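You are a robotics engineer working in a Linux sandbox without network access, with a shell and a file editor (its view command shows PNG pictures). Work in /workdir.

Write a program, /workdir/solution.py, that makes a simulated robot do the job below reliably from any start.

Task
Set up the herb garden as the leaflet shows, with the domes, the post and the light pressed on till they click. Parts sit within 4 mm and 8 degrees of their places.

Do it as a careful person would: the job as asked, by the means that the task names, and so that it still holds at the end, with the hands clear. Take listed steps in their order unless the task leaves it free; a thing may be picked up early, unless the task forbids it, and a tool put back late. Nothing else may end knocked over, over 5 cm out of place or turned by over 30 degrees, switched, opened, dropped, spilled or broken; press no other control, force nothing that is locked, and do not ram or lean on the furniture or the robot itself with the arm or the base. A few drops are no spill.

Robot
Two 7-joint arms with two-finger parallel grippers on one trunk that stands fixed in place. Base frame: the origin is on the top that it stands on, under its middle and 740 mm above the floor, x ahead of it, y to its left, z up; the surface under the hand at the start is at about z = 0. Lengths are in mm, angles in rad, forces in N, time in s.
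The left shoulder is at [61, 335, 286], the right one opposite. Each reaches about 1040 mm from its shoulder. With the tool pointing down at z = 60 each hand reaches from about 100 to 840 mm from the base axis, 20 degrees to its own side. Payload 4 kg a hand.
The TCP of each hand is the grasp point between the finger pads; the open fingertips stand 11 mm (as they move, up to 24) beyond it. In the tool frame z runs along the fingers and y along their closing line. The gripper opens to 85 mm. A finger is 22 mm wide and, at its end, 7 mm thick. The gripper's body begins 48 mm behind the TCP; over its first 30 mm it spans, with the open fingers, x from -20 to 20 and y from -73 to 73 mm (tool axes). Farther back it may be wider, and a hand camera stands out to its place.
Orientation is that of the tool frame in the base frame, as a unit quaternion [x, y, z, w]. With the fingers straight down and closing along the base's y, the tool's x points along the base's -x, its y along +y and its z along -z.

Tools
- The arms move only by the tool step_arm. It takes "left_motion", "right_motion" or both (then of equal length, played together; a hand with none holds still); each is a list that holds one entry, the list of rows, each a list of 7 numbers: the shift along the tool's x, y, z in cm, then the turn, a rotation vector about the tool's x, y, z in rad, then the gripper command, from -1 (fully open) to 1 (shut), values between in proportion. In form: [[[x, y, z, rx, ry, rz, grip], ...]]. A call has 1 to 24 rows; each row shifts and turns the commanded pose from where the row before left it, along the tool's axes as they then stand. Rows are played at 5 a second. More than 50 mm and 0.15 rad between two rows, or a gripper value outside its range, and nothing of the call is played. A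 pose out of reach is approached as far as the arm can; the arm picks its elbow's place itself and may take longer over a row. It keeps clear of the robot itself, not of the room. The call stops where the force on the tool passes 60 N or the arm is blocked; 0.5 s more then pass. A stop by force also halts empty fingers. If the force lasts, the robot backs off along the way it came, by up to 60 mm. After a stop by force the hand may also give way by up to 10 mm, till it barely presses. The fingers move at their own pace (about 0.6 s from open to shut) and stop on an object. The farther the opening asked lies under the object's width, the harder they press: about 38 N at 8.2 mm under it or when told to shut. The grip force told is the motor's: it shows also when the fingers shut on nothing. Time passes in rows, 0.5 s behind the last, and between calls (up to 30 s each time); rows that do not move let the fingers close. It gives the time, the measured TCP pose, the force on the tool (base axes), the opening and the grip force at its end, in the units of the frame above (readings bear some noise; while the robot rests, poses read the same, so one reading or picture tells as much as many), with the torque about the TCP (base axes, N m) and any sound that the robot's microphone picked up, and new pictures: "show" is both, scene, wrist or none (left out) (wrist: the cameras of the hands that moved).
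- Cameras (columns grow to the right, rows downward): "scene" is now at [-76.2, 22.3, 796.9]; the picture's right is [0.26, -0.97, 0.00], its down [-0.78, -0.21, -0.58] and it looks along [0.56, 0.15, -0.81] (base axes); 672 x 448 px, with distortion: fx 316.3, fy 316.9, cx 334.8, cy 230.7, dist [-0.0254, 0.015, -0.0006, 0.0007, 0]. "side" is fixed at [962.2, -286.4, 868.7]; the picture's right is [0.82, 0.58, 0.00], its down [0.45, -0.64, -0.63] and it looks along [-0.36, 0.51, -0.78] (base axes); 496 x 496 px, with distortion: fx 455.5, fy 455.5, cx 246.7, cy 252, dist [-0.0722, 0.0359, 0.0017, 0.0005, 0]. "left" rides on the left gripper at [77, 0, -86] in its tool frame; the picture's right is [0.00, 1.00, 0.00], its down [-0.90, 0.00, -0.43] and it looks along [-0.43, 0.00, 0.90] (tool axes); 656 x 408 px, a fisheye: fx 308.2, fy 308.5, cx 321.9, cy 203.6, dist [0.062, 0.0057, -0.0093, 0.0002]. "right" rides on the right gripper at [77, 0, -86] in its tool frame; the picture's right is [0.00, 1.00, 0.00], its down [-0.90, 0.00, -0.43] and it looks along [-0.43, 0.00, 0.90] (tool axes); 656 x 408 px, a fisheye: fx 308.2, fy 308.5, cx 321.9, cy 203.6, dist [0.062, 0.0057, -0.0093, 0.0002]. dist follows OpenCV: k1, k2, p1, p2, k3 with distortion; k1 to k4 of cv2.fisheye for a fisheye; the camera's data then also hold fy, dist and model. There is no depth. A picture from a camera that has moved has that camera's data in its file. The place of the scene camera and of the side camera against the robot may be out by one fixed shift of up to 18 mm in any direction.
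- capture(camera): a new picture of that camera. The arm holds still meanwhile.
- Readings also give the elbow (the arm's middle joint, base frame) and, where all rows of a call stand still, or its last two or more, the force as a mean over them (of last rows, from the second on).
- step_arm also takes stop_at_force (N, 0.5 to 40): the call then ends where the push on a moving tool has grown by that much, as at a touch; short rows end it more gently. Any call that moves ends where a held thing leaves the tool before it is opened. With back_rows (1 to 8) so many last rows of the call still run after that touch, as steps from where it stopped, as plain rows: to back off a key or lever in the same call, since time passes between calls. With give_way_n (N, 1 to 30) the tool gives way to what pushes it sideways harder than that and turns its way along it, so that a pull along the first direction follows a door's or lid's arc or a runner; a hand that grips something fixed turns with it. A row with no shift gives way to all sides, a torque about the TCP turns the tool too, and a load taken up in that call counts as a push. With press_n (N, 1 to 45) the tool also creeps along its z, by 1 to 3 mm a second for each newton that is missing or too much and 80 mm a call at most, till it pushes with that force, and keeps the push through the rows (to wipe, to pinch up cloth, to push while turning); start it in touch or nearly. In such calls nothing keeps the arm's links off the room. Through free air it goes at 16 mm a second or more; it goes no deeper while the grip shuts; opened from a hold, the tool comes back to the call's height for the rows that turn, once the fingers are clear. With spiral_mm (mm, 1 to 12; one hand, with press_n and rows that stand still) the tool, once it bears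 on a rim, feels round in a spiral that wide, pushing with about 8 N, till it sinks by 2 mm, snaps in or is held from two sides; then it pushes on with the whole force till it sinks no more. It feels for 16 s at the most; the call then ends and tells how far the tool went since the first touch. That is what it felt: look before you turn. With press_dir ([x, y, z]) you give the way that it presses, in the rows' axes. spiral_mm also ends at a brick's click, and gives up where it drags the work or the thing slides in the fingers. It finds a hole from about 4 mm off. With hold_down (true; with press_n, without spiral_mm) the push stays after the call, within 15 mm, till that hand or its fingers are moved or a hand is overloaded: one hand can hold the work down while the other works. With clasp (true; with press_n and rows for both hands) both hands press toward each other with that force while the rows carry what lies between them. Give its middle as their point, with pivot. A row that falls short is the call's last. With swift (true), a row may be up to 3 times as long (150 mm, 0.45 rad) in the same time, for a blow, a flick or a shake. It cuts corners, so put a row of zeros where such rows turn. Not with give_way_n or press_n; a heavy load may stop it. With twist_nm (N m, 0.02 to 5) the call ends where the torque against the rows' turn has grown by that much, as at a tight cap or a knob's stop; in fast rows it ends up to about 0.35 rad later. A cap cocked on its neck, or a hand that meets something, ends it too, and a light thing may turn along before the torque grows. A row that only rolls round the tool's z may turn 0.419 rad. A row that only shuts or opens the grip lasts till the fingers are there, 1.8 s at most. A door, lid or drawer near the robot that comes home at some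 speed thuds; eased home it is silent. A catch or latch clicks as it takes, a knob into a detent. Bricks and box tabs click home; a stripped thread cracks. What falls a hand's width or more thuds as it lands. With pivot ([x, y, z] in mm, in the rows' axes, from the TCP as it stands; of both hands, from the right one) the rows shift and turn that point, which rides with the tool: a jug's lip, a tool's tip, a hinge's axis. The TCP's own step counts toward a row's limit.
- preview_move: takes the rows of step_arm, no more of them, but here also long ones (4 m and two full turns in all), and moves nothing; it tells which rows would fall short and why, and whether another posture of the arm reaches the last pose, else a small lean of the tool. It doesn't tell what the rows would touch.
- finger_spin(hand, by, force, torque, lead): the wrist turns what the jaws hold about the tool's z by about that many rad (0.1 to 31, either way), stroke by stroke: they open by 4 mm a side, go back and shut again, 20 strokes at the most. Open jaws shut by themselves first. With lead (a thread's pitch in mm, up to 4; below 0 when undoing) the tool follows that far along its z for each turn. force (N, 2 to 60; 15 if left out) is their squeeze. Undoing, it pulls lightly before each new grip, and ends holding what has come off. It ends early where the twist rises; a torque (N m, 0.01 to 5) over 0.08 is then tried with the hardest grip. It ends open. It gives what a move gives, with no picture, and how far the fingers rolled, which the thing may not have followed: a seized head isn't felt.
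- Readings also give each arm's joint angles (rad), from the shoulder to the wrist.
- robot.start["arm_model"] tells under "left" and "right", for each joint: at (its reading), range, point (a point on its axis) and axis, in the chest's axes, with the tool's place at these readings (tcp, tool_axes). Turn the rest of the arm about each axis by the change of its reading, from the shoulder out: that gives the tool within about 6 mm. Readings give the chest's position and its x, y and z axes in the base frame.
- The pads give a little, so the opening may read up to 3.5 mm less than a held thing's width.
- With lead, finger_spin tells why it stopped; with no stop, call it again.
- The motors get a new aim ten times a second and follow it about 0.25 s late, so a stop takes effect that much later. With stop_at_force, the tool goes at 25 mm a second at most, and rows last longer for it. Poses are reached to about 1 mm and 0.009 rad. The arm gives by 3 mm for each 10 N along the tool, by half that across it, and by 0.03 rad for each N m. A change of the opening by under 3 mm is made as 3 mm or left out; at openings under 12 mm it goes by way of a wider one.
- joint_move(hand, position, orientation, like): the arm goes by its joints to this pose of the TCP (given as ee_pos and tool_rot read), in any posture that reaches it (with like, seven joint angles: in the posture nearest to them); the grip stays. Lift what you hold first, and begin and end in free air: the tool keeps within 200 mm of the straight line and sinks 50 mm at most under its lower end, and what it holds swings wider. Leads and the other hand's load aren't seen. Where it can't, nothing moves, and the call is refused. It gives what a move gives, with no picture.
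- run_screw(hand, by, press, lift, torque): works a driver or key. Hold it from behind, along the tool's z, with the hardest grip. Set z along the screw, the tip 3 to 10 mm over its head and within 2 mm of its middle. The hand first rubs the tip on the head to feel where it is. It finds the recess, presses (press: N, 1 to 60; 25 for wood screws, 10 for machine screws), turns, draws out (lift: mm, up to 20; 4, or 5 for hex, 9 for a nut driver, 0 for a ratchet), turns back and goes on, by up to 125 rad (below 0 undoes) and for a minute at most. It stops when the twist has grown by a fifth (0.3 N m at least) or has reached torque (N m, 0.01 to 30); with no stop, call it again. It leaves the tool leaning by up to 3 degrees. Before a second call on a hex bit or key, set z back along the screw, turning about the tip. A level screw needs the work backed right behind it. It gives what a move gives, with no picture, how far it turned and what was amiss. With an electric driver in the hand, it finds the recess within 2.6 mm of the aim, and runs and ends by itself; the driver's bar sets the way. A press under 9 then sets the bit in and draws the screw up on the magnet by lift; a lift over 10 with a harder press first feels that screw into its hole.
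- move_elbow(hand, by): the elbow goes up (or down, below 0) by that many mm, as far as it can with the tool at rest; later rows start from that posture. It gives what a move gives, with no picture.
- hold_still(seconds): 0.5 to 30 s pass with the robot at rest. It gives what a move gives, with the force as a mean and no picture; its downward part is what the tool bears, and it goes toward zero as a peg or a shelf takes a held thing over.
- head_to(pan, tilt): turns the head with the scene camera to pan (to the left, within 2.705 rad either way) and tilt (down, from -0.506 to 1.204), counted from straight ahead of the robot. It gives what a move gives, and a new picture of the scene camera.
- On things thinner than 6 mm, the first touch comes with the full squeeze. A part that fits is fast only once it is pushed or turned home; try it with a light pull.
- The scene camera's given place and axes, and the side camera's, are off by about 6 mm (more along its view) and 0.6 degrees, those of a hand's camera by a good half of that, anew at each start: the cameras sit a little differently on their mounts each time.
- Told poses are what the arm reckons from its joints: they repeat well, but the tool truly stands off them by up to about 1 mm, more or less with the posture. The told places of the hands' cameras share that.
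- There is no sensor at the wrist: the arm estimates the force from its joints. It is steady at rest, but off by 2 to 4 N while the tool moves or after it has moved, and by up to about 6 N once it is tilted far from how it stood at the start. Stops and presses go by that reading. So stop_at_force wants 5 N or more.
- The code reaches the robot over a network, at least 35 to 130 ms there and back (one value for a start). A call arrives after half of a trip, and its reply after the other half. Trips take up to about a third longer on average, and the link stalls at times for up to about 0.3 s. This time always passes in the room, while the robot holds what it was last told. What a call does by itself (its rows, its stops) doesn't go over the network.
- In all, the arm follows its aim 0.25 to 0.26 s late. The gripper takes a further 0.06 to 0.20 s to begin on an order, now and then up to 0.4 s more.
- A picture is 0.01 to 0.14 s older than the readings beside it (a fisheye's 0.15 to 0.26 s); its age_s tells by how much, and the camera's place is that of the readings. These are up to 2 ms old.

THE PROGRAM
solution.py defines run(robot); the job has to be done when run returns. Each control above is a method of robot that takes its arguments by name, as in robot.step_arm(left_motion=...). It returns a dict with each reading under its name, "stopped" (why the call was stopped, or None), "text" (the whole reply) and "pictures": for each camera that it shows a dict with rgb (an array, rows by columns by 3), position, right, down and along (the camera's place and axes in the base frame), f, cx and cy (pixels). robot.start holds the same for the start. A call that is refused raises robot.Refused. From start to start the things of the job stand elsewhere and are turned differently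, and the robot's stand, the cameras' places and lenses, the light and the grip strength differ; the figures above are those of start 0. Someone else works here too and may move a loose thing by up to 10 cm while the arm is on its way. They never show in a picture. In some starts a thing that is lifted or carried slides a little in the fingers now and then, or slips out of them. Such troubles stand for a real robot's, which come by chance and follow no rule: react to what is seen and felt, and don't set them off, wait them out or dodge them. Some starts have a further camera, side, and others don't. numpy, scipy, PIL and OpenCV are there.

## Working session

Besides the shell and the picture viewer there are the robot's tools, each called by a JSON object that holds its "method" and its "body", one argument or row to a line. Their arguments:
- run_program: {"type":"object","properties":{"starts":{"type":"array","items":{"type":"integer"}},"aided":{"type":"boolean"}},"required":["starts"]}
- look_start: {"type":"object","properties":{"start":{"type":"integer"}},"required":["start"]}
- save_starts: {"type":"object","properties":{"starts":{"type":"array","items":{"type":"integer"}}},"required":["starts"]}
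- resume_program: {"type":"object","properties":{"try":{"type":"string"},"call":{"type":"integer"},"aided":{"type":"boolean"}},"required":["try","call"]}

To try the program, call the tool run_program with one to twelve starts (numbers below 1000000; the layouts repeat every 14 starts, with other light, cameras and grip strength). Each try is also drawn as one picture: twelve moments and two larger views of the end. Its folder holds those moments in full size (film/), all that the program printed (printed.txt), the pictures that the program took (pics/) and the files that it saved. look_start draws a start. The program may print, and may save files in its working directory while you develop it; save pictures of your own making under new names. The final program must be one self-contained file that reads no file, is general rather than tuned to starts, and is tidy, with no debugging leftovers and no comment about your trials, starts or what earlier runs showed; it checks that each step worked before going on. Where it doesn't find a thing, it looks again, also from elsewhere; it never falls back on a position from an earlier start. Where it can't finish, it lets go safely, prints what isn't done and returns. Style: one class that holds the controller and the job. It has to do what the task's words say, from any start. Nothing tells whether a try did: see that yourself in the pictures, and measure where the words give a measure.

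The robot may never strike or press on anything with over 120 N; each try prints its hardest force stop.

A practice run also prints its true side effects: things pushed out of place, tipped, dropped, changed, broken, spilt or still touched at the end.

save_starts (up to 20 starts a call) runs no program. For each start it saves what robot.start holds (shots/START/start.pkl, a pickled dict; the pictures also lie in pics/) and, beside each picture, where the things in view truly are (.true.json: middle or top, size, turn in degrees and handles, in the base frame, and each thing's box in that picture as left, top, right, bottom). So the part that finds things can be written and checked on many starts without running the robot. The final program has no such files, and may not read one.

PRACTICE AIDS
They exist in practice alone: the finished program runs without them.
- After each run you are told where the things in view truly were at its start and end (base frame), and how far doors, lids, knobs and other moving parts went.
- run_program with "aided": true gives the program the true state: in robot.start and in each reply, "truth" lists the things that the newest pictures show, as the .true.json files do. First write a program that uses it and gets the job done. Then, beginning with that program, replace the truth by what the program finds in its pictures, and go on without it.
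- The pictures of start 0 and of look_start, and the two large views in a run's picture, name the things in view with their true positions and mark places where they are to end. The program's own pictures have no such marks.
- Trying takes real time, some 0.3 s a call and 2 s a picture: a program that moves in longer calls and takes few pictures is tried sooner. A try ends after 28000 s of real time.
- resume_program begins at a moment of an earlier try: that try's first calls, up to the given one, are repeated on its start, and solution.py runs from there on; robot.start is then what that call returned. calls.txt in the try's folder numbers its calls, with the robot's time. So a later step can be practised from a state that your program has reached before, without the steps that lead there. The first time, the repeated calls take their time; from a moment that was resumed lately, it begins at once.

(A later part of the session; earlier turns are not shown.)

```bash
cd /workdir && cp -r dev/src dev/src_v13 && cat dev/src/a_head.py dev/src/c_arm.py
```

```text
"""Sets up the herb garden with the left arm and the camera on its hand.

Lengths are in mm and poses are 4 x 4 matrices in the base frame. Every thing has a model made of convex
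solids. The models are fitted to the pictures, before and after each grip, and the same solids keep the
hand clear of whatever it isn't meant to touch.
"""
import re
from functools import lru_cache
from itertools import product
from types import SimpleNamespace

import cv2
import numpy as np
from scipy.ndimage import gaussian_filter1d
from scipy.spatial import ConvexHull
from scipy.spatial.transform import Rotation


class Record(SimpleNamespace):
    """A bundle of named values that equals only itself."""
    __eq__, __ne__, __hash__ = object.__eq__, object.__ne__, object.__hash__


# ---------------------------------------------------------------- geometry

def unit(v):
    return v / np.maximum(np.linalg.norm(v, axis=-1, keepdims=True), 1e-9)


def shift(x=0.0, y=0.0, z=0.0):
    offset = np.stack(np.broadcast_arrays(x, y, z), -1)
    out = np.tile(np.eye(4), offset.shape[:-1] + (1, 1))
    out[..., :3, 3] = offset
    return out


def motion(offset, rotation):
    """Poses from offsets and rotation vectors."""
    rotation = np.asarray(rotation, float)
    out = np.tile(np.eye(4), rotation.shape[:-1] + (1, 1))
    out[..., :3, :3] = Rotation.from_rotvec(rotation.reshape(-1, 3)).as_matrix().reshape(rotation.shape + (3,))
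    out[..., :3, 3] = offset
    return out


def turn(axis, degrees):
    return motion(0.0, np.radians(degrees)[..., None] * np.eye(3)["xyz".index(axis)])


def rotvec(pose):
    return Rotation.from_matrix(pose[..., :3, :3].reshape(-1, 3, 3)).as_rotvec().reshape(pose.shape[:-2] + (3,))


def inverse(pose):
    return np.linalg.inv(pose)


def apply(pose, points):
    return np.asarray(points, float) @ np.swapaxes(pose[..., :3, :3], -1, -2) + pose[..., None, :3, 3]


def apart(a, b):
    """The distance in mm and the angle in degrees between poses."""
    step = inverse(a) @ b
    return np.linalg.norm(step[..., :3, 3], axis=-1), np.degrees(np.linalg.norm(rotvec(step), axis=-1))


def between(a, b, shares):
    """Poses on the straight way from a to b."""
    shares = np.asarray(shares, float)[:, None]
    step = inverse(a) @ b
    return a @ motion(shares * step[:3, 3], shares * rotvec(step))


def lean(pose):
    """The angle of a pose's z axis from the vertical, in degrees."""
    return np.degrees(np.arccos(np.clip(pose[..., 2, 2], -1, 1)))


def heading_of(pose):
    return np.degrees(np.arctan2(pose[..., 1, 0], pose[..., 0, 0]))


def pointing(x, y, z, heading, tilt=0.0):
    """A tool pose: fingers down, camera toward the heading, then tilted that way."""
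    return shift(x, y, z) @ turn("z", heading) @ turn("y", -np.asarray(tilt)) @ turn("x", 180)


# ---------------------------------------------------------------- solids

def outline(half_x, half_y, radius, z, x=0.0, y=0.0):
    """A level rectangle with rounded corners, anticlockwise."""
    steps = 8 if radius else 1
    angle = (np.arange(4 * steps) + 0.5) * np.pi / 2 / steps
    way = np.c_[np.cos(angle), np.sin(angle)]
    points = np.sign(way) * [half_x - radius, half_y - radius] + way * radius / np.cos(angle[0]) + [x, y]
    return np.c_[points, np.full(len(points), float(z))]


def circle(radius, z, x=0.0):
    return outline(radius, radius, radius, z, x)


def trapezium(near_half, far_half, half_y, z, y=0.0):
    return np.array([[far_half, y + half_y, z], [-far_half, y + half_y, z],
                     [-near_half, y - half_y, z], [near_half, y - half_y, z]], float)


def edge_points(starts, ends, first, second, spacing):
    """Points along edges, each with its edge's direction, its share of the length and both faces' normals."""
    length = np.linalg.norm(ends - starts, axis=1)
    pieces = np.ceil(length / spacing).astype(int)
    edge = np.repeat(np.arange(len(starts)), pieces)
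    share = (np.arange(len(edge)) - np.repeat(np.cumsum(pieces) - pieces, pieces) + 0.5) / pieces[edge]
    along = (ends - starts)[edge]
    return Record(points=starts[edge] + share[:, None] * along, along=along / pieces[edge, None],
                  first=first[edge], second=second[edge])


def solid(*rings, colour=None, spacing=6.0):
    """The convex body through level outlines with equally many corners, given from the bottom up."""
    corner = np.array(rings)
    after = np.roll(corner, -1, 1)
    side = unit(np.cross(after[:-1] - corner[:-1] + after[1:] - corner[1:], corner[1:] - corner[:-1]))
    up = np.tile([0.0, 0.0, 1.0], (1, corner.shape[1], 1))
    faces = np.concatenate([-up, side, up])
    level = corner, after, faces[:-1], faces[1:]
    rising = corner[:-1], corner[1:], np.roll(side, 1, 1), side
    edges = edge_points(*(np.vstack([a.reshape(-1, 3), b.reshape(-1, 3)]) for a, b in zip(level, rising)), spacing)
    normals = np.vstack([-up[0, 0], side.reshape(-1, 3), up[0, 0]])
    corners = corner.reshape(-1, 3)
    return Record(corners=corners, normals=normals, offsets=(corners @ normals.T).max(0), edges=edges, colour=colour,
                  low=corners.min(0), high=corners.max(0))


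def box(half_x, half_y, z0, z1, radius=0.0, x=0.0, y=0.0, **options):
    return solid(outline(half_x, half_y, radius, z0, x, y), outline(half_x, half_y, radius, z1, x, y), **options)


def lathe(*profile, **options):
    return solid(*(circle(radius, z) for radius, z in profile), **options)


def opening_rim(ring):
    """The edge of an opening in a top face."""
    up = np.tile([0.0, 0.0, 1.0], (len(ring), 1))
    return edge_points(ring, np.roll(ring, -1, 0), up, up, 5.0)


def distance(body, points, limit):
    """A lower bound of the points' distances from a solid, up to the limit."""
    if points.size > 60000 and len(points) > 1:
        return np.concatenate([distance(body, half, limit) for half in np.array_split(points, 2)])
    out = np.full(points.shape[:-1], float(limit))
    near = np.all((points > body.low - limit) & (points < body.high + limit), -1)
    if near.any():
        inner = points[near]
        planes = (inner @ body.normals.T - body.offsets).max(1)
        beyond = np.linalg.norm(np.maximum(np.maximum(body.low - inner, inner - body.high), 0), axis=1)
        out[near] = np.minimum(np.where(planes > 0, np.maximum(planes, beyond), planes), limit)
    return out


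def thinned(points, spacing):
    return points[np.unique(np.round(points / spacing), axis=0, return_index=True)[1]]


def skin(solids, spacing):
    """Points that cover the corners and edges of solids."""
    return thinned(np.vstack([body.corners for body in solids] + [body.edges.points for body in solids]), spacing)


# ---------------------------------------------------------------- the hand

def fingertip(opening):
    """How far the fingertips stand beyond the TCP."""
    return np.sqrt(57.15 ** 2 - (opening / 2 - 4.93) ** 2) - 32.05


def finger_solids(opening):
    """The tip, the knuckle and the link of each finger."""
    inner, tip = opening / 2, fingertip(opening)
    pieces = ((5.0, [(11, inner, inner + 12, tip - 37), (11, inner, inner + 7.5, tip)]),
              (9.0, [(20, inner - 3, inner + 32, tip - 58), (20, inner - 3, inner + 32, tip - 45),
                     (14, inner, inner + 20, tip - 35)]),
              (12.0, [(20, 5, 69, -92), (20, inner - 3, inner + 32, tip - 58)]))
    return [solid(*(outline(half_x, (y1 - y0) / 2, 0, z, y=side * (y0 + y1) / 2) for half_x, y0, y1, z in rings),
                  spacing=spacing) for side in (1, -1) for spacing, rings in pieces]


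CAMERA = (76.8, 0.0, -86.1)
PALM = [box(20, 30, -78, -50, spacing=8.0), box(36, 43, -100, -78, spacing=14.0),
        box(22, 22, -119, -75, x=83, spacing=11.0), box(14, 22, -130, -88, x=-51, spacing=11.0),
        box(45, 45, -175, -140, x=40, spacing=15.0), box(25, 16, -140, -105, x=60, spacing=15.0),
        lathe(*((46, z) for z in (-175, -150, -125, -100)))]
PALM_POINTS = np.vstack([skin(PALM[:-1], 5.0), PALM[-1].corners[::2]])


@lru_cache
def hand_points(opening):
    return np.vstack([skin(finger_solids(opening), 3.0), PALM_POINTS])


class Setback(Exception):
    """A step didn't go as planned; the job looks again and goes on from what it finds."""


class Stuck(Exception):
    """The job can't go on."""


class HerbGarden:
    """The arm's controller, what the hand camera tells about the table, and the job."""

    def __init__(self, robot):
        self.robot = robot
        self.reply = robot.start
        self.opening = 85.0
        parts = [TANK, PARTS_BOARD, FAR_BOARD, DECK, POST, LIGHT, *3 * [BASKET, PLUG, DOME], LEAFLET]
        self.things = [Record(kind=part, pose=None, last=None, in_hand=None, seated=part is TANK, clicked=False,
                              fell=False, set_downs=0) for part in parts]
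        self.tank = self.things[0]
        self.seats = self.list_seats()
        self.grip = None
        self.aim = None
        self.failed_aims = []
        self.table = None
        self.light_tries = 6
        self.garden_measured = True
        self.crowded = None
        self.held = None
        self.as_gripped = None
        self.taken_at = None
        self.misses = 0
        self.tries_left = 0
        self.key_margin = 0.03
        self.grip_lists = {}
        self.chance = np.random.default_rng(0)
        self.biases = []
        self.mount = np.eye(4)
        self.gain = np.ones(3)
        self.calibrated = False
        self.read_arm_model(robot.start)
        self.note_bias(robot.start["pictures"]["left"])

    # ------------------------------------------------------------ kinematics

    def read_arm_model(self, start):
        model = start["arm_model"]["left"]
        chest = np.eye(4)
        chest[:3] = np.c_[np.transpose(start["chest axes"]), start["chest position"]]
        self.limits = np.array(model["range"], float).T
        self.joint_points = apply(chest, model["point"])
        self.joint_axes = unit(np.array(model["axis"]) @ chest[:3, :3].T)
        self.joint_readings = np.array(model["at"], float)
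        self.model_tool = chest @ motion(model["tcp"], rotvec(np.transpose(model["tool_axes"])))
        tool, points, axes = self.forward(np.zeros((1, 7)))
        self.shoulder, self.straight_tool = points[0, 1], tool[0, :3, :3]
        self.links = np.diff([points[0, 1, 2], points[0, 3, 2], points[0, 5, 2], tool[0, 2, 3]])
        self.senses = np.sign(axes[0, :, 1] + axes[0, :, 2])

    def forward(self, joints):
        """The tool's poses, and a point on each joint's axis with that axis, for rows of joint angles."""
        steps = motion(0.0, (joints - self.joint_readings)[..., None] * self.joint_axes)
        steps[..., :3, 3] = self.joint_points - np.einsum("njab,jb->nja", steps[..., :3, :3], self.joint_points)
        for joint in range(1, 7):
            steps[:, joint] = steps[:, joint - 1] @ steps[:, joint]
        points = np.einsum("njab,jb->nja", steps[..., :3, :3], self.joint_points) + steps[..., :3, 3]
        return steps[:, 6] @ self.model_tool, points, np.einsum("njab,jb->nja", steps[..., :3, :3], self.joint_axes)

    def elbow_up(self, tools):
        """Rough joint angles for tool poses, with the elbow straight above the line to the wrist."""
        upper, fore, hand = self.links
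        way = tools[:, :3, 3] - hand * tools[:, :3, 2] - self.shoulder
        span = np.clip(np.linalg.norm(way, axis=1), 1.01 * abs(upper - fore), upper + fore - 1)
        heading = np.arctan2(way[:, 1], way[:, 0])
        pitch = (np.arctan2(np.hypot(way[:, 0], way[:, 1]), way[:, 2])
                 - np.arccos((upper ** 2 + span ** 2 - fore ** 2) / (2 * upper * span)))
        bend = np.arccos((span ** 2 - upper ** 2 - fore ** 2) / (2 * upper * fore))
        forearm = (turn("z", np.degrees(heading)) @ turn("y", np.degrees(pitch + bend)))[:, :3, :3]
        wrist = np.swapaxes(forearm, 1, 2) @ tools[:, :3, :3] @ self.straight_tool.T
        sense = np.where(wrist[:, 0, 2] < -0.5 * np.abs(wrist[:, 1, 2]), -1.0, 1.0)
        return self.senses * np.c_[heading, pitch, 0 * pitch, bend,
                                   np.arctan2(sense * wrist[:, 1, 2], sense * wrist[:, 0, 2]),
                                   sense * np.arccos(np.clip(wrist[:, 2, 2], -1, 1)),
                                   np.arctan2(sense * wrist[:, 2, 1], -sense * wrist[:, 2, 0])]

    def solve(self, tools, joints=None, rounds=6, aiming=1.0):
        """Joint angles as near to the tool poses as the arm gets, and how far off they leave it.

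        `aiming` tells how much the tool's orientation counts beside its place.
        """
        joints = self.elbow_up(tools) if joints is None else np.broadcast_to(joints, (len(tools), 7))
        for attempt in range(rounds + 1):
            joints = np.clip(joints, self.limits[0] + 0.03, self.limits[1] - 0.03)
            reached, points, axes = self.forward(joints)
            error = np.c_[(tools - reached)[:, :3, 3] / 300, aiming * rotvec(tools @ inverse(reached))]
            if attempt == rounds:
                return joints, 300 * np.linalg.norm(error, axis=1)
            jacobian = np.concatenate([np.cross(axes, reached[:, None, :3, 3] - points) / 300, aiming * axes], 2)
            normal = np.swapaxes(jacobian, 1, 2) @ jacobian + 3e-3 * np.eye(6)
            step = (jacobian @ np.linalg.solve(normal, error[..., None]))[..., 0]
            joints = joints + step / np.maximum(1, np.abs(step).max(1, keepdims=True) / 0.3)

    def strain(self, joints, miss):
        """A cost for postures near a limit, a stretched arm or a straight wrist; infinite out of reach."""
        room = np.minimum(joints - self.limits[0], self.limits[1] - joints) - [0, 0, 0, 0, 0, 0, 0.15]
        cost = 40 * np.maximum(0.35 - room, 0).sum(1) + 20 * np.maximum(0.3 - np.abs(joints[:, 5]), 0)
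        cost += 3 * np.maximum(np.abs(joints[:, 4]) - 1.2, 0)
        return np.where((miss < 1.5) & (room.min(1) > 0.06), cost, np.inf)

    @staticmethod
    def crossing(joints):
        """A cost for postures in which the upper arm crosses in front of the trunk."""
        return 8 * np.maximum(joints[:, 0] - 0.9, 0)

    def distrust(self, tools):
        """A cost for tool poses like those at which something has gone wrong."""
        cost = np.zeros(len(tools))
        for aim in self.failed_aims:
            length, angle = apart(aim, tools)
            cost += 8 * (length < 80) * np.maximum(1 - angle / 40, 0)
        return cost

    # ------------------------------------------------------------ keeping clear

    def gaps(self, tools, points, things, limit=30.0):
        """For each tool pose, the least distance from points that ride on the tool to the things."""
        least = np.full(len(tools), limit)
        for thing in things:
            local = inverse(thing.pose) @ tools
            middle = apply(inverse(local), [thing.kind.middle])[:, 0]
            outside = np.maximum(np.maximum(points.min(0) - middle, middle - points.max(0)), 0)
            near = np.linalg.norm(outside, axis=1) < thing.kind.radius + limit
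            if near.any():
                placed = apply(local[near], points).astype(np.float32)
                for body in thing.kind.solids:
                    least[near] = np.minimum(least[near], distance(body, placed, limit).min(1))
        return least

    def placed(self, *but):
        """The things whose places are known and that aren't in the hand."""
        return [thing for thing in self.things if thing.pose is not None and thing not in (self.held, *but)]

    def obstacles(self, *but):
        return self.placed(*but) + [Record(kind=TRUNK, pose=np.eye(4))]

    def missing(self):
        return [thing for thing in self.things if thing.pose is None]

    def skyline(self):
        """By how much the things stand higher than loose parts do; one that fell may have landed on its foot."""
        def pose_of(thing):
            return thing.pose if thing.pose is not None else shift(z=BOARD_TOP) if thing.fell else thing.last

        return max([0] + [apply(pose_of(thing), thing.kind.corners)[:, 2].max() - 120 for thing in self.things
                          if thing is not self.held and thing.kind not in SCENERY and pose_of(thing) is not None])

    def hazards(self):
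        """What the arm stays away from; while a thing is lost, that is all the room where it could be."""
        unknown = [Record(kind=UNKNOWN, pose=shift(z=self.skyline()))] if self.missing() else []
        return self.obstacles() + unknown

    def moving_points(self, *openings):
        """Points that cover the hand, as it is and at the openings, and what it holds."""
        load = [apply(self.held.in_hand, self.held.kind.skin)] if self.held else []
        return np.vstack([hand_points(opening) for opening in {round(self.width()), *openings}] + load)

    def room(self, tools, points, things):
        """The least distance from points that ride on the tool to the things and the table."""
        height = (tools[:, 2, :3] @ points.T).min(1) + tools[:, 2, 3]
        return np.minimum(height, self.gaps(tools, points, things))

    def arm_room(self, joints, things):
        """The least distance from the forearm and wrist to the things and the table; they avoid the trunk unasked."""
        tools, points, _ = self.forward(joints)
        flange = apply(tools, [[0, 0, -190]])[:, 0]
        shares = np.linspace(0, 1, 6)[:, None, None]
        spine = np.concatenate([points[:, 3] + shares * (points[:, 5] - points[:, 3]),
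                                points[:, 5] + shares[1::2] * (flange - points[:, 5])])
        least = np.minimum(spine[..., 2], 80.0)
        for thing in (thing for thing in things if thing.kind is not TRUNK):
            local = apply(inverse(thing.pose), spine.reshape(-1, 3)).reshape(spine.shape)
            for body in thing.kind.solids:
                least = np.minimum(least, distance(body, local, 80.0))
        return least.min(0) - 50

    # ------------------------------------------------------------ moving

    def reading(self, hand):
        return motion(self.reply[hand + "_ee_pos"], Rotation.from_quat(self.reply[hand + "_tool_rot"]).as_rotvec())

    def note_bias(self, picture):
        """The tool's readings stand off the camera's told places by a steady shift; each picture measures it."""
        self.biases.append(picture["position"] - apply(self.reading("left"), [CAMERA])[0])

    def tool(self, hand="left"):
        return shift(*np.mean(self.biases, 0)) @ self.reading(hand)

    def joints(self):
        return np.array(self.reply["left_joint angles"], float)

    def width(self):
        return self.reply["left_gripper_width"]

    def force(self):
        return np.array(self.reply["left_contact_force"], float)

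    def listen(self, reply):
        """Notes from a reply's sounds that the part at the hand has clicked, or has popped loose again."""
        for sound in re.findall("snap|click|pop", "".join(re.findall("(?m)^heard.*", reply["text"]))):
            parts = [thing for thing in self.things
                     if thing.kind.button and thing.pose is not None and thing.clicked == (sound == "pop")]
            ways = [0 if thing is self.held else apart(thing.pose @ shift(*thing.kind.button), self.tool())[0]
                    for thing in parts]
            if parts:
                parts[np.argmin(ways)].clicked = sound != "pop"
        return reply

    def wait(self, seconds):
        self.reply = self.listen(self.robot.hold_still(seconds=seconds))

    def play(self, poses, hand="left", **options):
        """Plays one row to each pose in turn; returns why the arm stopped short, or None."""
        grip = float(np.clip(1 - 2 * self.opening / 85, -1, 1)) if hand == "left" else -1.0
        for first in range(0, len(poses), 22):
            chain = self.densified(np.concatenate([[self.tool(hand)], poses[first:first + 22]]))
            steps = inverse(chain[:-1]) @ chain[1:]
            rows = np.c_[steps[:, :3, 3] / 10, rotvec(steps), np.full(len(steps), grip)].tolist()
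            for row in range(0, len(rows), 24):
                self.reply = self.listen(self.robot.step_arm(**{hand + "_motion": [rows[row:row + 24]]}, **options))
                if self.reply["stopped"]:
                    return self.reply["stopped"]
        return None

    @staticmethod
    def densified(chain):
        """The chain of poses with every step short enough for a row."""
        length, angle = apart(chain[:-1], chain[1:])
        pieces = np.ceil(np.maximum(np.maximum(length / 49, angle / 8.4), 1e-6)).astype(int)
        return np.concatenate([chain[:1]] + [between(a, b, np.arange(1, n + 1) / n)
                                             for a, b, n in zip(chain[:-1], chain[1:], pieces)])

    def line(self, goal, step=25.0, hand="left", **options):
        start = self.tool(hand)
        length, angle = apart(start, goal)
        count = max(1, int(np.ceil(max(length / step, angle / 5))))
        return self.play(between(start, goal, np.arange(1, count + 1) / count), hand, **options)

    def settle(self, goal, point=(0.0, 0.0, 0.0), tolerance=0.6):
        """Goes the last little way to a pose, then makes up for what a point on the tool falls short by."""
        self.expect_free(self.line(goal, 12.0, **({"stop_at_force": 10} if self.held is None else {})))
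        for _ in range(3):
            miss = (apply(goal, [point]) - apply(self.tool(), [point]))[0]
            if np.linalg.norm(miss) < tolerance:
                return
            self.expect_free(self.line(shift(*miss) @ self.tool()))
        if np.linalg.norm(miss) > 3:
            raise Setback("the arm doesn't get to its pose")

    def set_jaws(self, opening):
        self.opening = opening
        self.play([self.tool()] * 2)

    @staticmethod
    def expect_free(stopped):
        if stopped:
            raise Setback(stopped)

    def heights(self, first, last, share):
        """Heights along a way, from the lowest choice to the highest; a load stays low for as long as it can."""
        def ramp(along):
            return np.sin(np.pi / 2 * np.clip(4 * along, 0, 1))

        choices = [first + (top - first) * ramp(share - delay) - (top - last) * (1 - ramp(1 - share))
                   for top in max(first, last) + np.array([0, 20, 45, 80, 130, 200, 280])
                   for delay in ((0.0, 0.2, 0.4) if self.held and top > first else (0.0,))]
        return sorted(choices + [np.interp(share, [0.1, 0.9], [first, last])], key=np.mean)

    def route(self, goal, goal_joints):
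        """Tool poses that lead to the goal over everything on the table, as low as leaves good room."""
        start, start_joints = self.tool(), self.joints()
        points, things = self.moving_points(max(self.opening, round(self.width()))), self.hazards()
        share = np.linspace(0, 1, 41)[:, None]
        progress = np.clip((share - 0.1) / 0.8, 0, 1)
        seeds = start_joints + progress * (goal_joints - start_joints)
        swung = self.forward(seeds)[0]
        level = swung.copy()
        level[:, :3, 3] = start[:3, 3] + progress * (goal - start)[:3, 3]
        at_ends = np.minimum(self.room(np.array([start, goal]), points, things),
                             self.arm_room(np.array([start_joints, goal_joints]), things)) - 0.5
        from_ends = np.minimum(share, 1 - share)[:, 0]
        wanted = np.minimum(np.where(share[:, 0] < 0.5, *at_ends) + 80 * from_ends, 22)
        best = Record(cost=np.inf)
        for height in self.heights(start[2, 3], goal[2, 3], share[:, 0]):
            if best.cost < height.mean() / 5 + 1:
                break
            for base, aiming in ((level, 1.0), (swung, 1.0), (level, 0.0), (swung, 0.0)):
                joints, _ = self.solve(shift(z=height - base[:, 2, 3]) @ base, seeds, 8, aiming)
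                tools = self.forward(joints)[0]
                lack = np.maximum(wanted - np.minimum(self.room(tools, points, things),
                                                      self.arm_room(joints, things)), 0).max()
                cost = lack ** 2 + height.mean() / 5
                if np.abs(np.diff(joints, axis=0)).max() < 0.45 and lack < 12 and cost < best.cost - 2:
                    best = Record(cost=cost, joints=joints, tools=tools)
        if best.cost == np.inf:
            raise Setback("no clear way for the arm")
        joints, tools = best.joints, best.tools
        tools[0], tools[-1] = start, goal
        length, angle = apart(tools[:-1], tools[1:])
        pace = np.max([length / 40, angle / 7, np.abs(np.diff(joints, axis=0)).max(1) / 0.11], 0) + 1e-6
        clock = np.r_[0, np.cumsum(pace * np.interp(from_ends[1:], [0, 0.12], [2.0, 1.0]))]
        count = int(np.ceil(clock[-1]))
        index = np.minimum(np.interp(np.arange(1, count + 1) / count * clock[-1], clock, np.arange(41)), 40 - 1e-9)
        return np.array([between(tools[int(i)], tools[int(i) + 1], [i % 1])[0] for i in index])

    def travel(self, goal, opening=None):
        """Goes to a pose; with an opening, the empty fingers take that on the way."""
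        self.aim = goal
        if opening is not None:
            if self.gaps(self.tool()[None], self.moving_points(0.0, 40.0, opening), self.obstacles())[0] < 3:
                self.rise()
            self.opening = opening
        joints, miss = self.solve(goal[None])
        if miss[0] > 3:
            raise Setback("a pose is out of reach")
        self.expect_free(self.play(self.route(goal, joints[0])))
        length, angle = apart(self.tool(), goal)
        if length > 15 or angle > 4:
            raise Setback("the arm fell short of its pose")

    def park_right_hand(self):
        start = self.tool("right")
        self.line(shift(z=430 - start[2, 3]) @ start, 40.0, "right")
        self.line(shift(*(np.array([450, -260, 430]) - start[:3, 3])) @ start, 45.0, "right")
```

```bash
cd /workdir && cat dev/src/e_plan.py
```

```text
    # ------------------------------------------------------------ choosing grips

    def usable_grips(self, part):
        """The grips of a kind of part whose open fingers come in without touching the part itself."""
        if part.name not in self.grip_lists:
            itself = [Record(kind=part, pose=np.eye(4))]
            wide = np.array([grip.wide for grip in part.grips])
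            tools = np.array([grip.tool for grip in part.grips])
            gap = np.zeros(len(tools))
            for opening in np.unique(wide):
                chosen, points = wide == opening, hand_points(opening)
                gap[chosen] = np.min([self.gaps(tools[chosen] @ shift(z=-back), points, itself, 3.0)
                                      for back in (0, 15, 35)], 0)
            self.grip_lists[part.name] = [grip for grip, room in zip(part.grips, gap) if room > 1.0]
        return self.grip_lists[part.name]

    def reach_cost(self, tools, lift, things):
        """What it costs the arm to come to the tool poses along the fingers and from above."""
        joints, miss = self.solve(tools)
        cost = self.strain(joints, miss) + self.distrust(tools)
        for other in (tools, tools @ shift(z=-APPROACH), shift(z=lift) @ tools):
            alive = np.isfinite(cost)
            if alive.any():
                reached, miss = self.solve(other[alive], joints[alive])
                cost[alive] = np.maximum(cost[alive], self.strain(reached, miss))
                cost[alive] += np.where(self.arm_room(reached, things) < 10, np.inf, 0)
        return cost

    def rate(self, thing, tools, grips, lift, releasing=False):
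        """What it costs to have the hand on the thing at the tool poses; infinite where it can't be."""
        openings = np.array([min(grip.width + 12, grip.wide) if releasing else grip.wide for grip in grips])
        sizes = np.c_[openings, [grip.width for grip in grips]]
        _, first, same = np.unique(np.c_[np.round(tools[:, :3].reshape(-1, 12), 2) + 0.0, sizes], axis=0,
                                   return_index=True, return_inverse=True)
        tools, sizes = tools[first], sizes[first]
        things = self.obstacles(thing)
        cost = self.reach_cost(tools, lift, things)
        for opening, width in np.unique(sizes, axis=0):
            alive = np.flatnonzero(np.isfinite(cost) & (sizes == [opening, width]).all(1))
            wide, shut = hand_points(opening), hand_points(width)
            for points, way, least in ((wide, lambda at: at, 0.7), (shut, lambda at: at, 0.7),
                                       (wide, lambda at: shift(z=8) @ at, 2.0),
                                       (wide, lambda at: at @ shift(z=-25), 2.0),
                                       (wide, lambda at: at @ shift(z=-APPROACH), 4.0),
                                       (shut, lambda at: shift(z=lift / 2) @ at, 2.0),
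                                       (shut, lambda at: shift(z=lift) @ at, 4.0)):
                if len(alive):
                    room = self.room(way(tools[alive]), points, things)
                    cost[alive] += np.where(room < least, np.inf, (least > 1) * 0.7 * np.maximum(9 - room, 0))
                    alive = alive[room >= least]
        return cost[same.ravel()]

    def release_height(self, grip, pose, floor):
        """How far above the pose a thing must be let go for the fingers to stay over the floor."""
        lowest = apply(pose @ grip.hold, skin(finger_solids(grip.width)[::3], 3.0))[..., 2].min(-1)
        return np.maximum(floor + 2 - lowest, 0)

    def fitting_costs(self, thing, grips, seats):
        """For each grip, the cost of fitting the thing with it and the best of the seat's equal poses."""
        floor = seats[0][2, 3] + thing.kind.ledge
        tools = np.concatenate([shift(z=self.release_height(grip, seats[0], floor)) @ seats @ grip.hold
                                for grip in grips])
        cost = self.rate(thing, tools, [grip for grip in grips for _ in seats], thing.kind.lead, True)
        cost = cost.reshape(len(grips), -1) + 0.5 * np.abs(self.elbow_up(tools)[:, 6]).reshape(len(grips), -1)
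        return cost.min(1), cost.argmin(1)

    def picking_costs(self, thing, pose, grips):
        tools = pose @ np.array([grip.tool for grip in grips])
        return (self.rate(thing, tools, grips, LIFT) + [grip.cost for grip in grips]
                + 0.5 * np.abs(self.elbow_up(tools)[:, 6]) + lean(tools @ turn("x", 180)) / 25)

    def plan(self, thing):
        """A grip that leads to a free seat, or else one that leads to a spot where the thing can be gripped anew."""
        seats = self.free_poses(thing.kind)
        grips = self.usable_grips(thing.kind)
        costs = self.picking_costs(thing, thing.pose, grips)
        takes = [(cost, grip) for cost, grip in zip(costs, grips) if np.isfinite(cost)]
        if not takes:
            raise Setback("no grip reaches the " + thing.kind.name)
        direct = [(cost, grip) for cost, grip in takes if grip.fits]
        if direct:
            fitting, which = self.fitting_costs(thing, [grip for _, grip in direct], seats)
            total = fitting + [cost for cost, _ in direct]
            best = total.argmin()
            if np.isfinite(total[best]):
                return Record(grip=direct[best][1], seat=which[best], spot=None, cost=total[best])
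        return self.plan_spot(thing, seats, takes)

    def plan_or_none(self, thing):
        try:
            return self.plan(thing)
        except Setback:
            return None

    def plan_clearing(self, thing):
        """A loose neighbour that keeps the hand from a thing, and a grip to take that one away with."""
        others = self.placed(thing, *self.garden(), *self.of_kind(*SCENERY))
        gaps = [self.gaps(thing.pose[None], thing.kind.skin, [other], 80.0)[0] for other in others]
        near = [(others[i], others[i].pose) for i in np.argsort(gaps) if gaps[i] < 80]
        needed = []
        for count, (other, _) in enumerate(near):
            other.pose = None
            if self.plan_or_none(thing):
                needed = near[count::-1]
                break
        for other, pose in near:
            other.pose = pose
        for other, _ in needed:
            plan = self.plan_or_none(other)
            if plan:
                return other, plan.grip
        return None

    def touch_points(self, thing, way, on_top):
        """Where the fingertips can move a thing from: behind it, or on its top, the middle first."""
        part, body = thing.kind, apply(thing.pose, thing.kind.skin)
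        middle = apply(thing.pose, [part.middle * [1, 0.3, 1]])[0]
        if on_top:
            lengthwise = thing.pose[:2, np.ptp(part.corners, 0).argmax()]
            spots = middle[:2] + np.outer([0] if part.round else sorted(HOLES, key=abs), lengthwise)
            return [(*spot, body[np.linalg.norm(body[:, :2] - spot, axis=1) < 40, 2].max() + 3) for spot in spots]
        spot = middle + way * (((body - middle) @ way).min() - 19)
        floors = np.nan_to_num(self.bare_height(spot + circle(14, 0)))
        return [(*spot[:2], max(body[:, 2].min(), floors.max()) + 4)]

    def plan_stroke(self, thing, way, length, on_top):
        """Where the shut fingers start and end a stroke that slides a thing that far, if the arm can make one."""
        heading, tilt = (grid.ravel() for grid in np.meshgrid(AROUND, [0, 15, 30, 45, 58]))
        fingers = [Record(width=0.0, wide=0.0)] * len(tilt)
        for x, y, z in self.touch_points(thing, way, on_top):
            starts = pointing(x, y, z + tilt / 6, heading, tilt) @ shift(z=-fingertip(0.0))
            ends = shift(*(length if on_top else length + 10) * way) @ starts
            cost = self.rate(None, starts, fingers, LIFT) + self.rate(thing, ends, fingers, LIFT) + tilt / 5
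            if np.isfinite(cost).any():
                return starts[cost.argmin()], ends[cost.argmin()], on_top
        return None

    def plan_nudge(self, thing):
        """A stroke that leaves a thing where the hand can take it, or else nearer to that.

        A round thing is pushed from behind if it can be, any other is drawn along by its top. A light that leans on
        the edge of the far board can be drawn up onto it.
        """
        part = thing.kind
        others = self.obstacles(thing, *self.of_kind(FAR_BOARD) * bool(part is LIGHT and lean(thing.pose) > 2))
        middle, options, strokes = apply(thing.pose, [part.middle])[0], [], []
        least = np.clip(self.gaps(shift(z=3) @ thing.pose[None], part.skin, others)[0] - 1, -2.5, 0)
        for way, length in product(turn("z", AROUND)[:, :3, 0], (25, 50, 90, 140)):
            track = shift(*np.outer(way, np.linspace(10, length, 8)) + [[0], [0], [3]]) @ thing.pose
            room, end = self.gaps(track, part.skin, others, 60.0), middle + length * way
            if room.min() > least and self.inland(end) > min(self.inland(middle), 50):
                too_far = max(np.linalg.norm(end - self.shoulder) - 0.9 * self.links.sum(), 0)
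                options.append((length / 8 - room[-1] + too_far + 10 * self.chance.random(), way, length))
        options.sort(key=lambda option: option[0])
        for on_top, (_, way, length) in product([False, True] if part.round else [True], options):
            stroke = self.plan_stroke(thing, way, length, on_top)
            if stroke:
                strokes.append(stroke)
                after = shift(*length * way) @ thing.pose
                if np.isfinite(self.picking_costs(thing, after, self.usable_grips(part))).any():
                    return stroke
        if not strokes:
            raise Setback("no grip reaches the " + part.name)
        return strokes[0]

    def rough_costs(self, spots, floors, grips, slack=0.0):
        """For each spot and grip, a quick estimate of the cost that leaves out what stands around."""
        if len(grips) > 1 and len(spots) * len(grips) > 20000:
            return np.hstack([self.rough_costs(spots, floors, half, slack)
                              for half in (grips[:len(grips) // 2], grips[len(grips) // 2:])])
        tools = spots[:, None] @ np.array([grip.hold for grip in grips])
        lowest = np.transpose([(column[:, 2, :3] @ hand_points(grip.width).T).min(1) + column[:, 2, 3]
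                               for column, grip in zip(tools.swapaxes(0, 1), grips)])
        clear = lowest > floors[:, None] + 0.5 - slack
        cost = np.full(clear.shape, np.inf)
        if clear.any():
            joints = self.elbow_up(tools[clear])
            miss = np.linalg.norm((self.forward(joints)[0] - tools[clear])[:, :3, 3], axis=1)
            cost[clear] = (self.strain(joints, miss / 5) + self.crossing(joints) + np.abs(joints[:, 6])
                           + lean(tools[clear] @ turn("x", 180)) / 25)
        return cost

    @staticmethod
    def sorts(part, grips):
        """A number for each grip; those that differ only by a turn of a round part about its axis share one."""
        if not part.round:
            return np.arange(len(grips))
        return np.unique(np.round([grip.hold[2] for grip in grips], 2) + 0.0, axis=0, return_inverse=True)[1].ravel()

    def plan_spot(self, thing, seats, takes):
        """The best spot to set the thing down on with one of the grips, on the way to a grip that can fit it.

        Further changes of grip count for more with each one that the thing has been through.
        """
        grips = self.usable_grips(thing.kind)
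        spots, floors, spot_costs = self.free_spots(thing, 200000 // len(grips))
        fits = np.array([grip.fits for grip in grips])
        to_go = np.full(len(grips), np.inf)
        to_go[fits] = self.fitting_costs(thing, [grip for grip in grips if grip.fits], seats)[0]
        if not (np.isfinite(to_go).any() and len(spots)):
            raise Setback("no way to bring the " + thing.kind.name + " to its seat")
        table = self.rough_costs(spots, floors, grips) + [grip.cost for grip in grips]
        sorts = self.sorts(thing.kind, grips)
        for _ in range(3):
            by_spot = (table + (spot_costs + (table + to_go).min(1))[:, None]).min(0)
            by_spot = np.where(sorts[:, None] == sorts, by_spot, np.inf).min(1)
            to_go = np.minimum(to_go, REGRIP_COST * (1 + thing.set_downs) + by_spot)
        if len(takes) > 1:
            numbers, best = [grips.index(grip) for _, grip in takes], {}
            for i in np.argsort(by_spot[numbers] + [cost for cost, _ in takes]):
                best.setdefault(sorts[numbers[i]], takes[i])
            takes = list(best.values())[:12]
        spins = turn("z", AROUND if thing.kind.round else [0])
        poses = (spots[:, None] @ spins).reshape(-1, 4, 4)
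        spot_of = np.arange(len(poses)) // len(spins)
        so_far = spot_costs[spot_of, None] + [cost for cost, _ in takes]
        rough = (so_far + self.rough_costs(poses, floors[spot_of], [grip for _, grip in takes], 4.0)
                 + (table + to_go).min(1)[spot_of, None])
        order, plans, onward = np.argsort(rough, None)[:min(np.isfinite(rough).sum(), 1200)], [], {}
        for first in range(0, len(order), 60):
            pose, take = np.unravel_index(order[first:first + 60], rough.shape)
            used = [takes[i][1] for i in take]
            drops = [self.release_height(grip, poses[i], floors[spot_of[i]] - 1) for i, grip in zip(pose, used)]
            tools = shift(z=drops) @ poses[pose] @ np.array([grip.hold for grip in used])
            cost = so_far[pose, take] + self.rate(thing, tools, used, LIFT, True)
            for i in np.flatnonzero(np.isfinite(cost))[:10]:
                spot = spot_of[pose[i]]
                if spot not in onward:
                    likely = np.argsort(table[spot] + to_go)[:24 if thing.kind.round else 8]
                    picking = self.picking_costs(thing, spots[spot], [grips[j] for j in likely])
                    onward[spot] = (picking + to_go[likely]).min()
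                plans.append(Record(grip=used[i], seat=None, spot=poses[pose[i]], cost=cost[i] + onward[spot]))
            if plans and min(plan.cost for plan in plans) < rough[pose[-1], take[-1]] + 10:
                break
        if not any(np.isfinite(plan.cost) for plan in plans):
            raise Setback("no spot to set the " + thing.kind.name + " down")
        return min(plans, key=lambda plan: plan.cost)

    def free_spots(self, thing, most):
        """Resting poses on bare table or board with room around them, with the height of each floor and a cost."""
        found, others = [], self.obstacles(thing)
        if self.crowded not in (None, thing) and not self.crowded.seated and self.crowded.pose is not None:
            others.append(Record(kind=ELBOW_ROOM, pose=shift(*self.crowded.pose[:2, 3])))
        rests = thing.kind.rests + (thing.kind.halts if lean(thing.pose) > 60 else [])
        for (number, rest), _ in product(enumerate(rests), range(5)):
            x, y, heading = self.chance.uniform([200, -120, 0], [960, 360, 360], (4000, 3)).T
            places, body = shift(x, y, 0) @ turn("z", heading), apply(rest, thing.kind.skin)
            foot = body[body[:, 2] < 3]
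            foot = thinned(foot, 1 + len(foot) / 8)
            rim = np.vstack([foot + (30 if thing.kind is POST or number else 10) * unit(foot * [1, 1, 0]), foot])
            height = self.bare_height(apply(places, rim))
            level = height[:, np.abs(rim[:, 0]) < 50].min(1) >= height.max(1)
            floors = height[level].max(1)
            places = shift(z=floors) @ places[level]
            room = np.minimum(self.gaps(shift(z=40) @ places, thinned(body, 15.0), others, 40.0),
                              4 * self.gaps(shift(z=9) @ places, rim, others, 10.0))
            way = sum(np.linalg.norm(places[:, :2, 3] - other.pose[:2, 3], axis=1) for other in (thing, self.tank))
            cost = way / 100 + (40 - room) / 4 + 10 * number + np.maximum(130 - self.inland(places[:, :3, 3]), 0) / 10
            kept = np.flatnonzero(room > 20)[:most // len(rests) // 5]
            found.append((places[kept] @ rest, floors[kept], cost[kept]))
        return map(np.concatenate, zip(*found))
```

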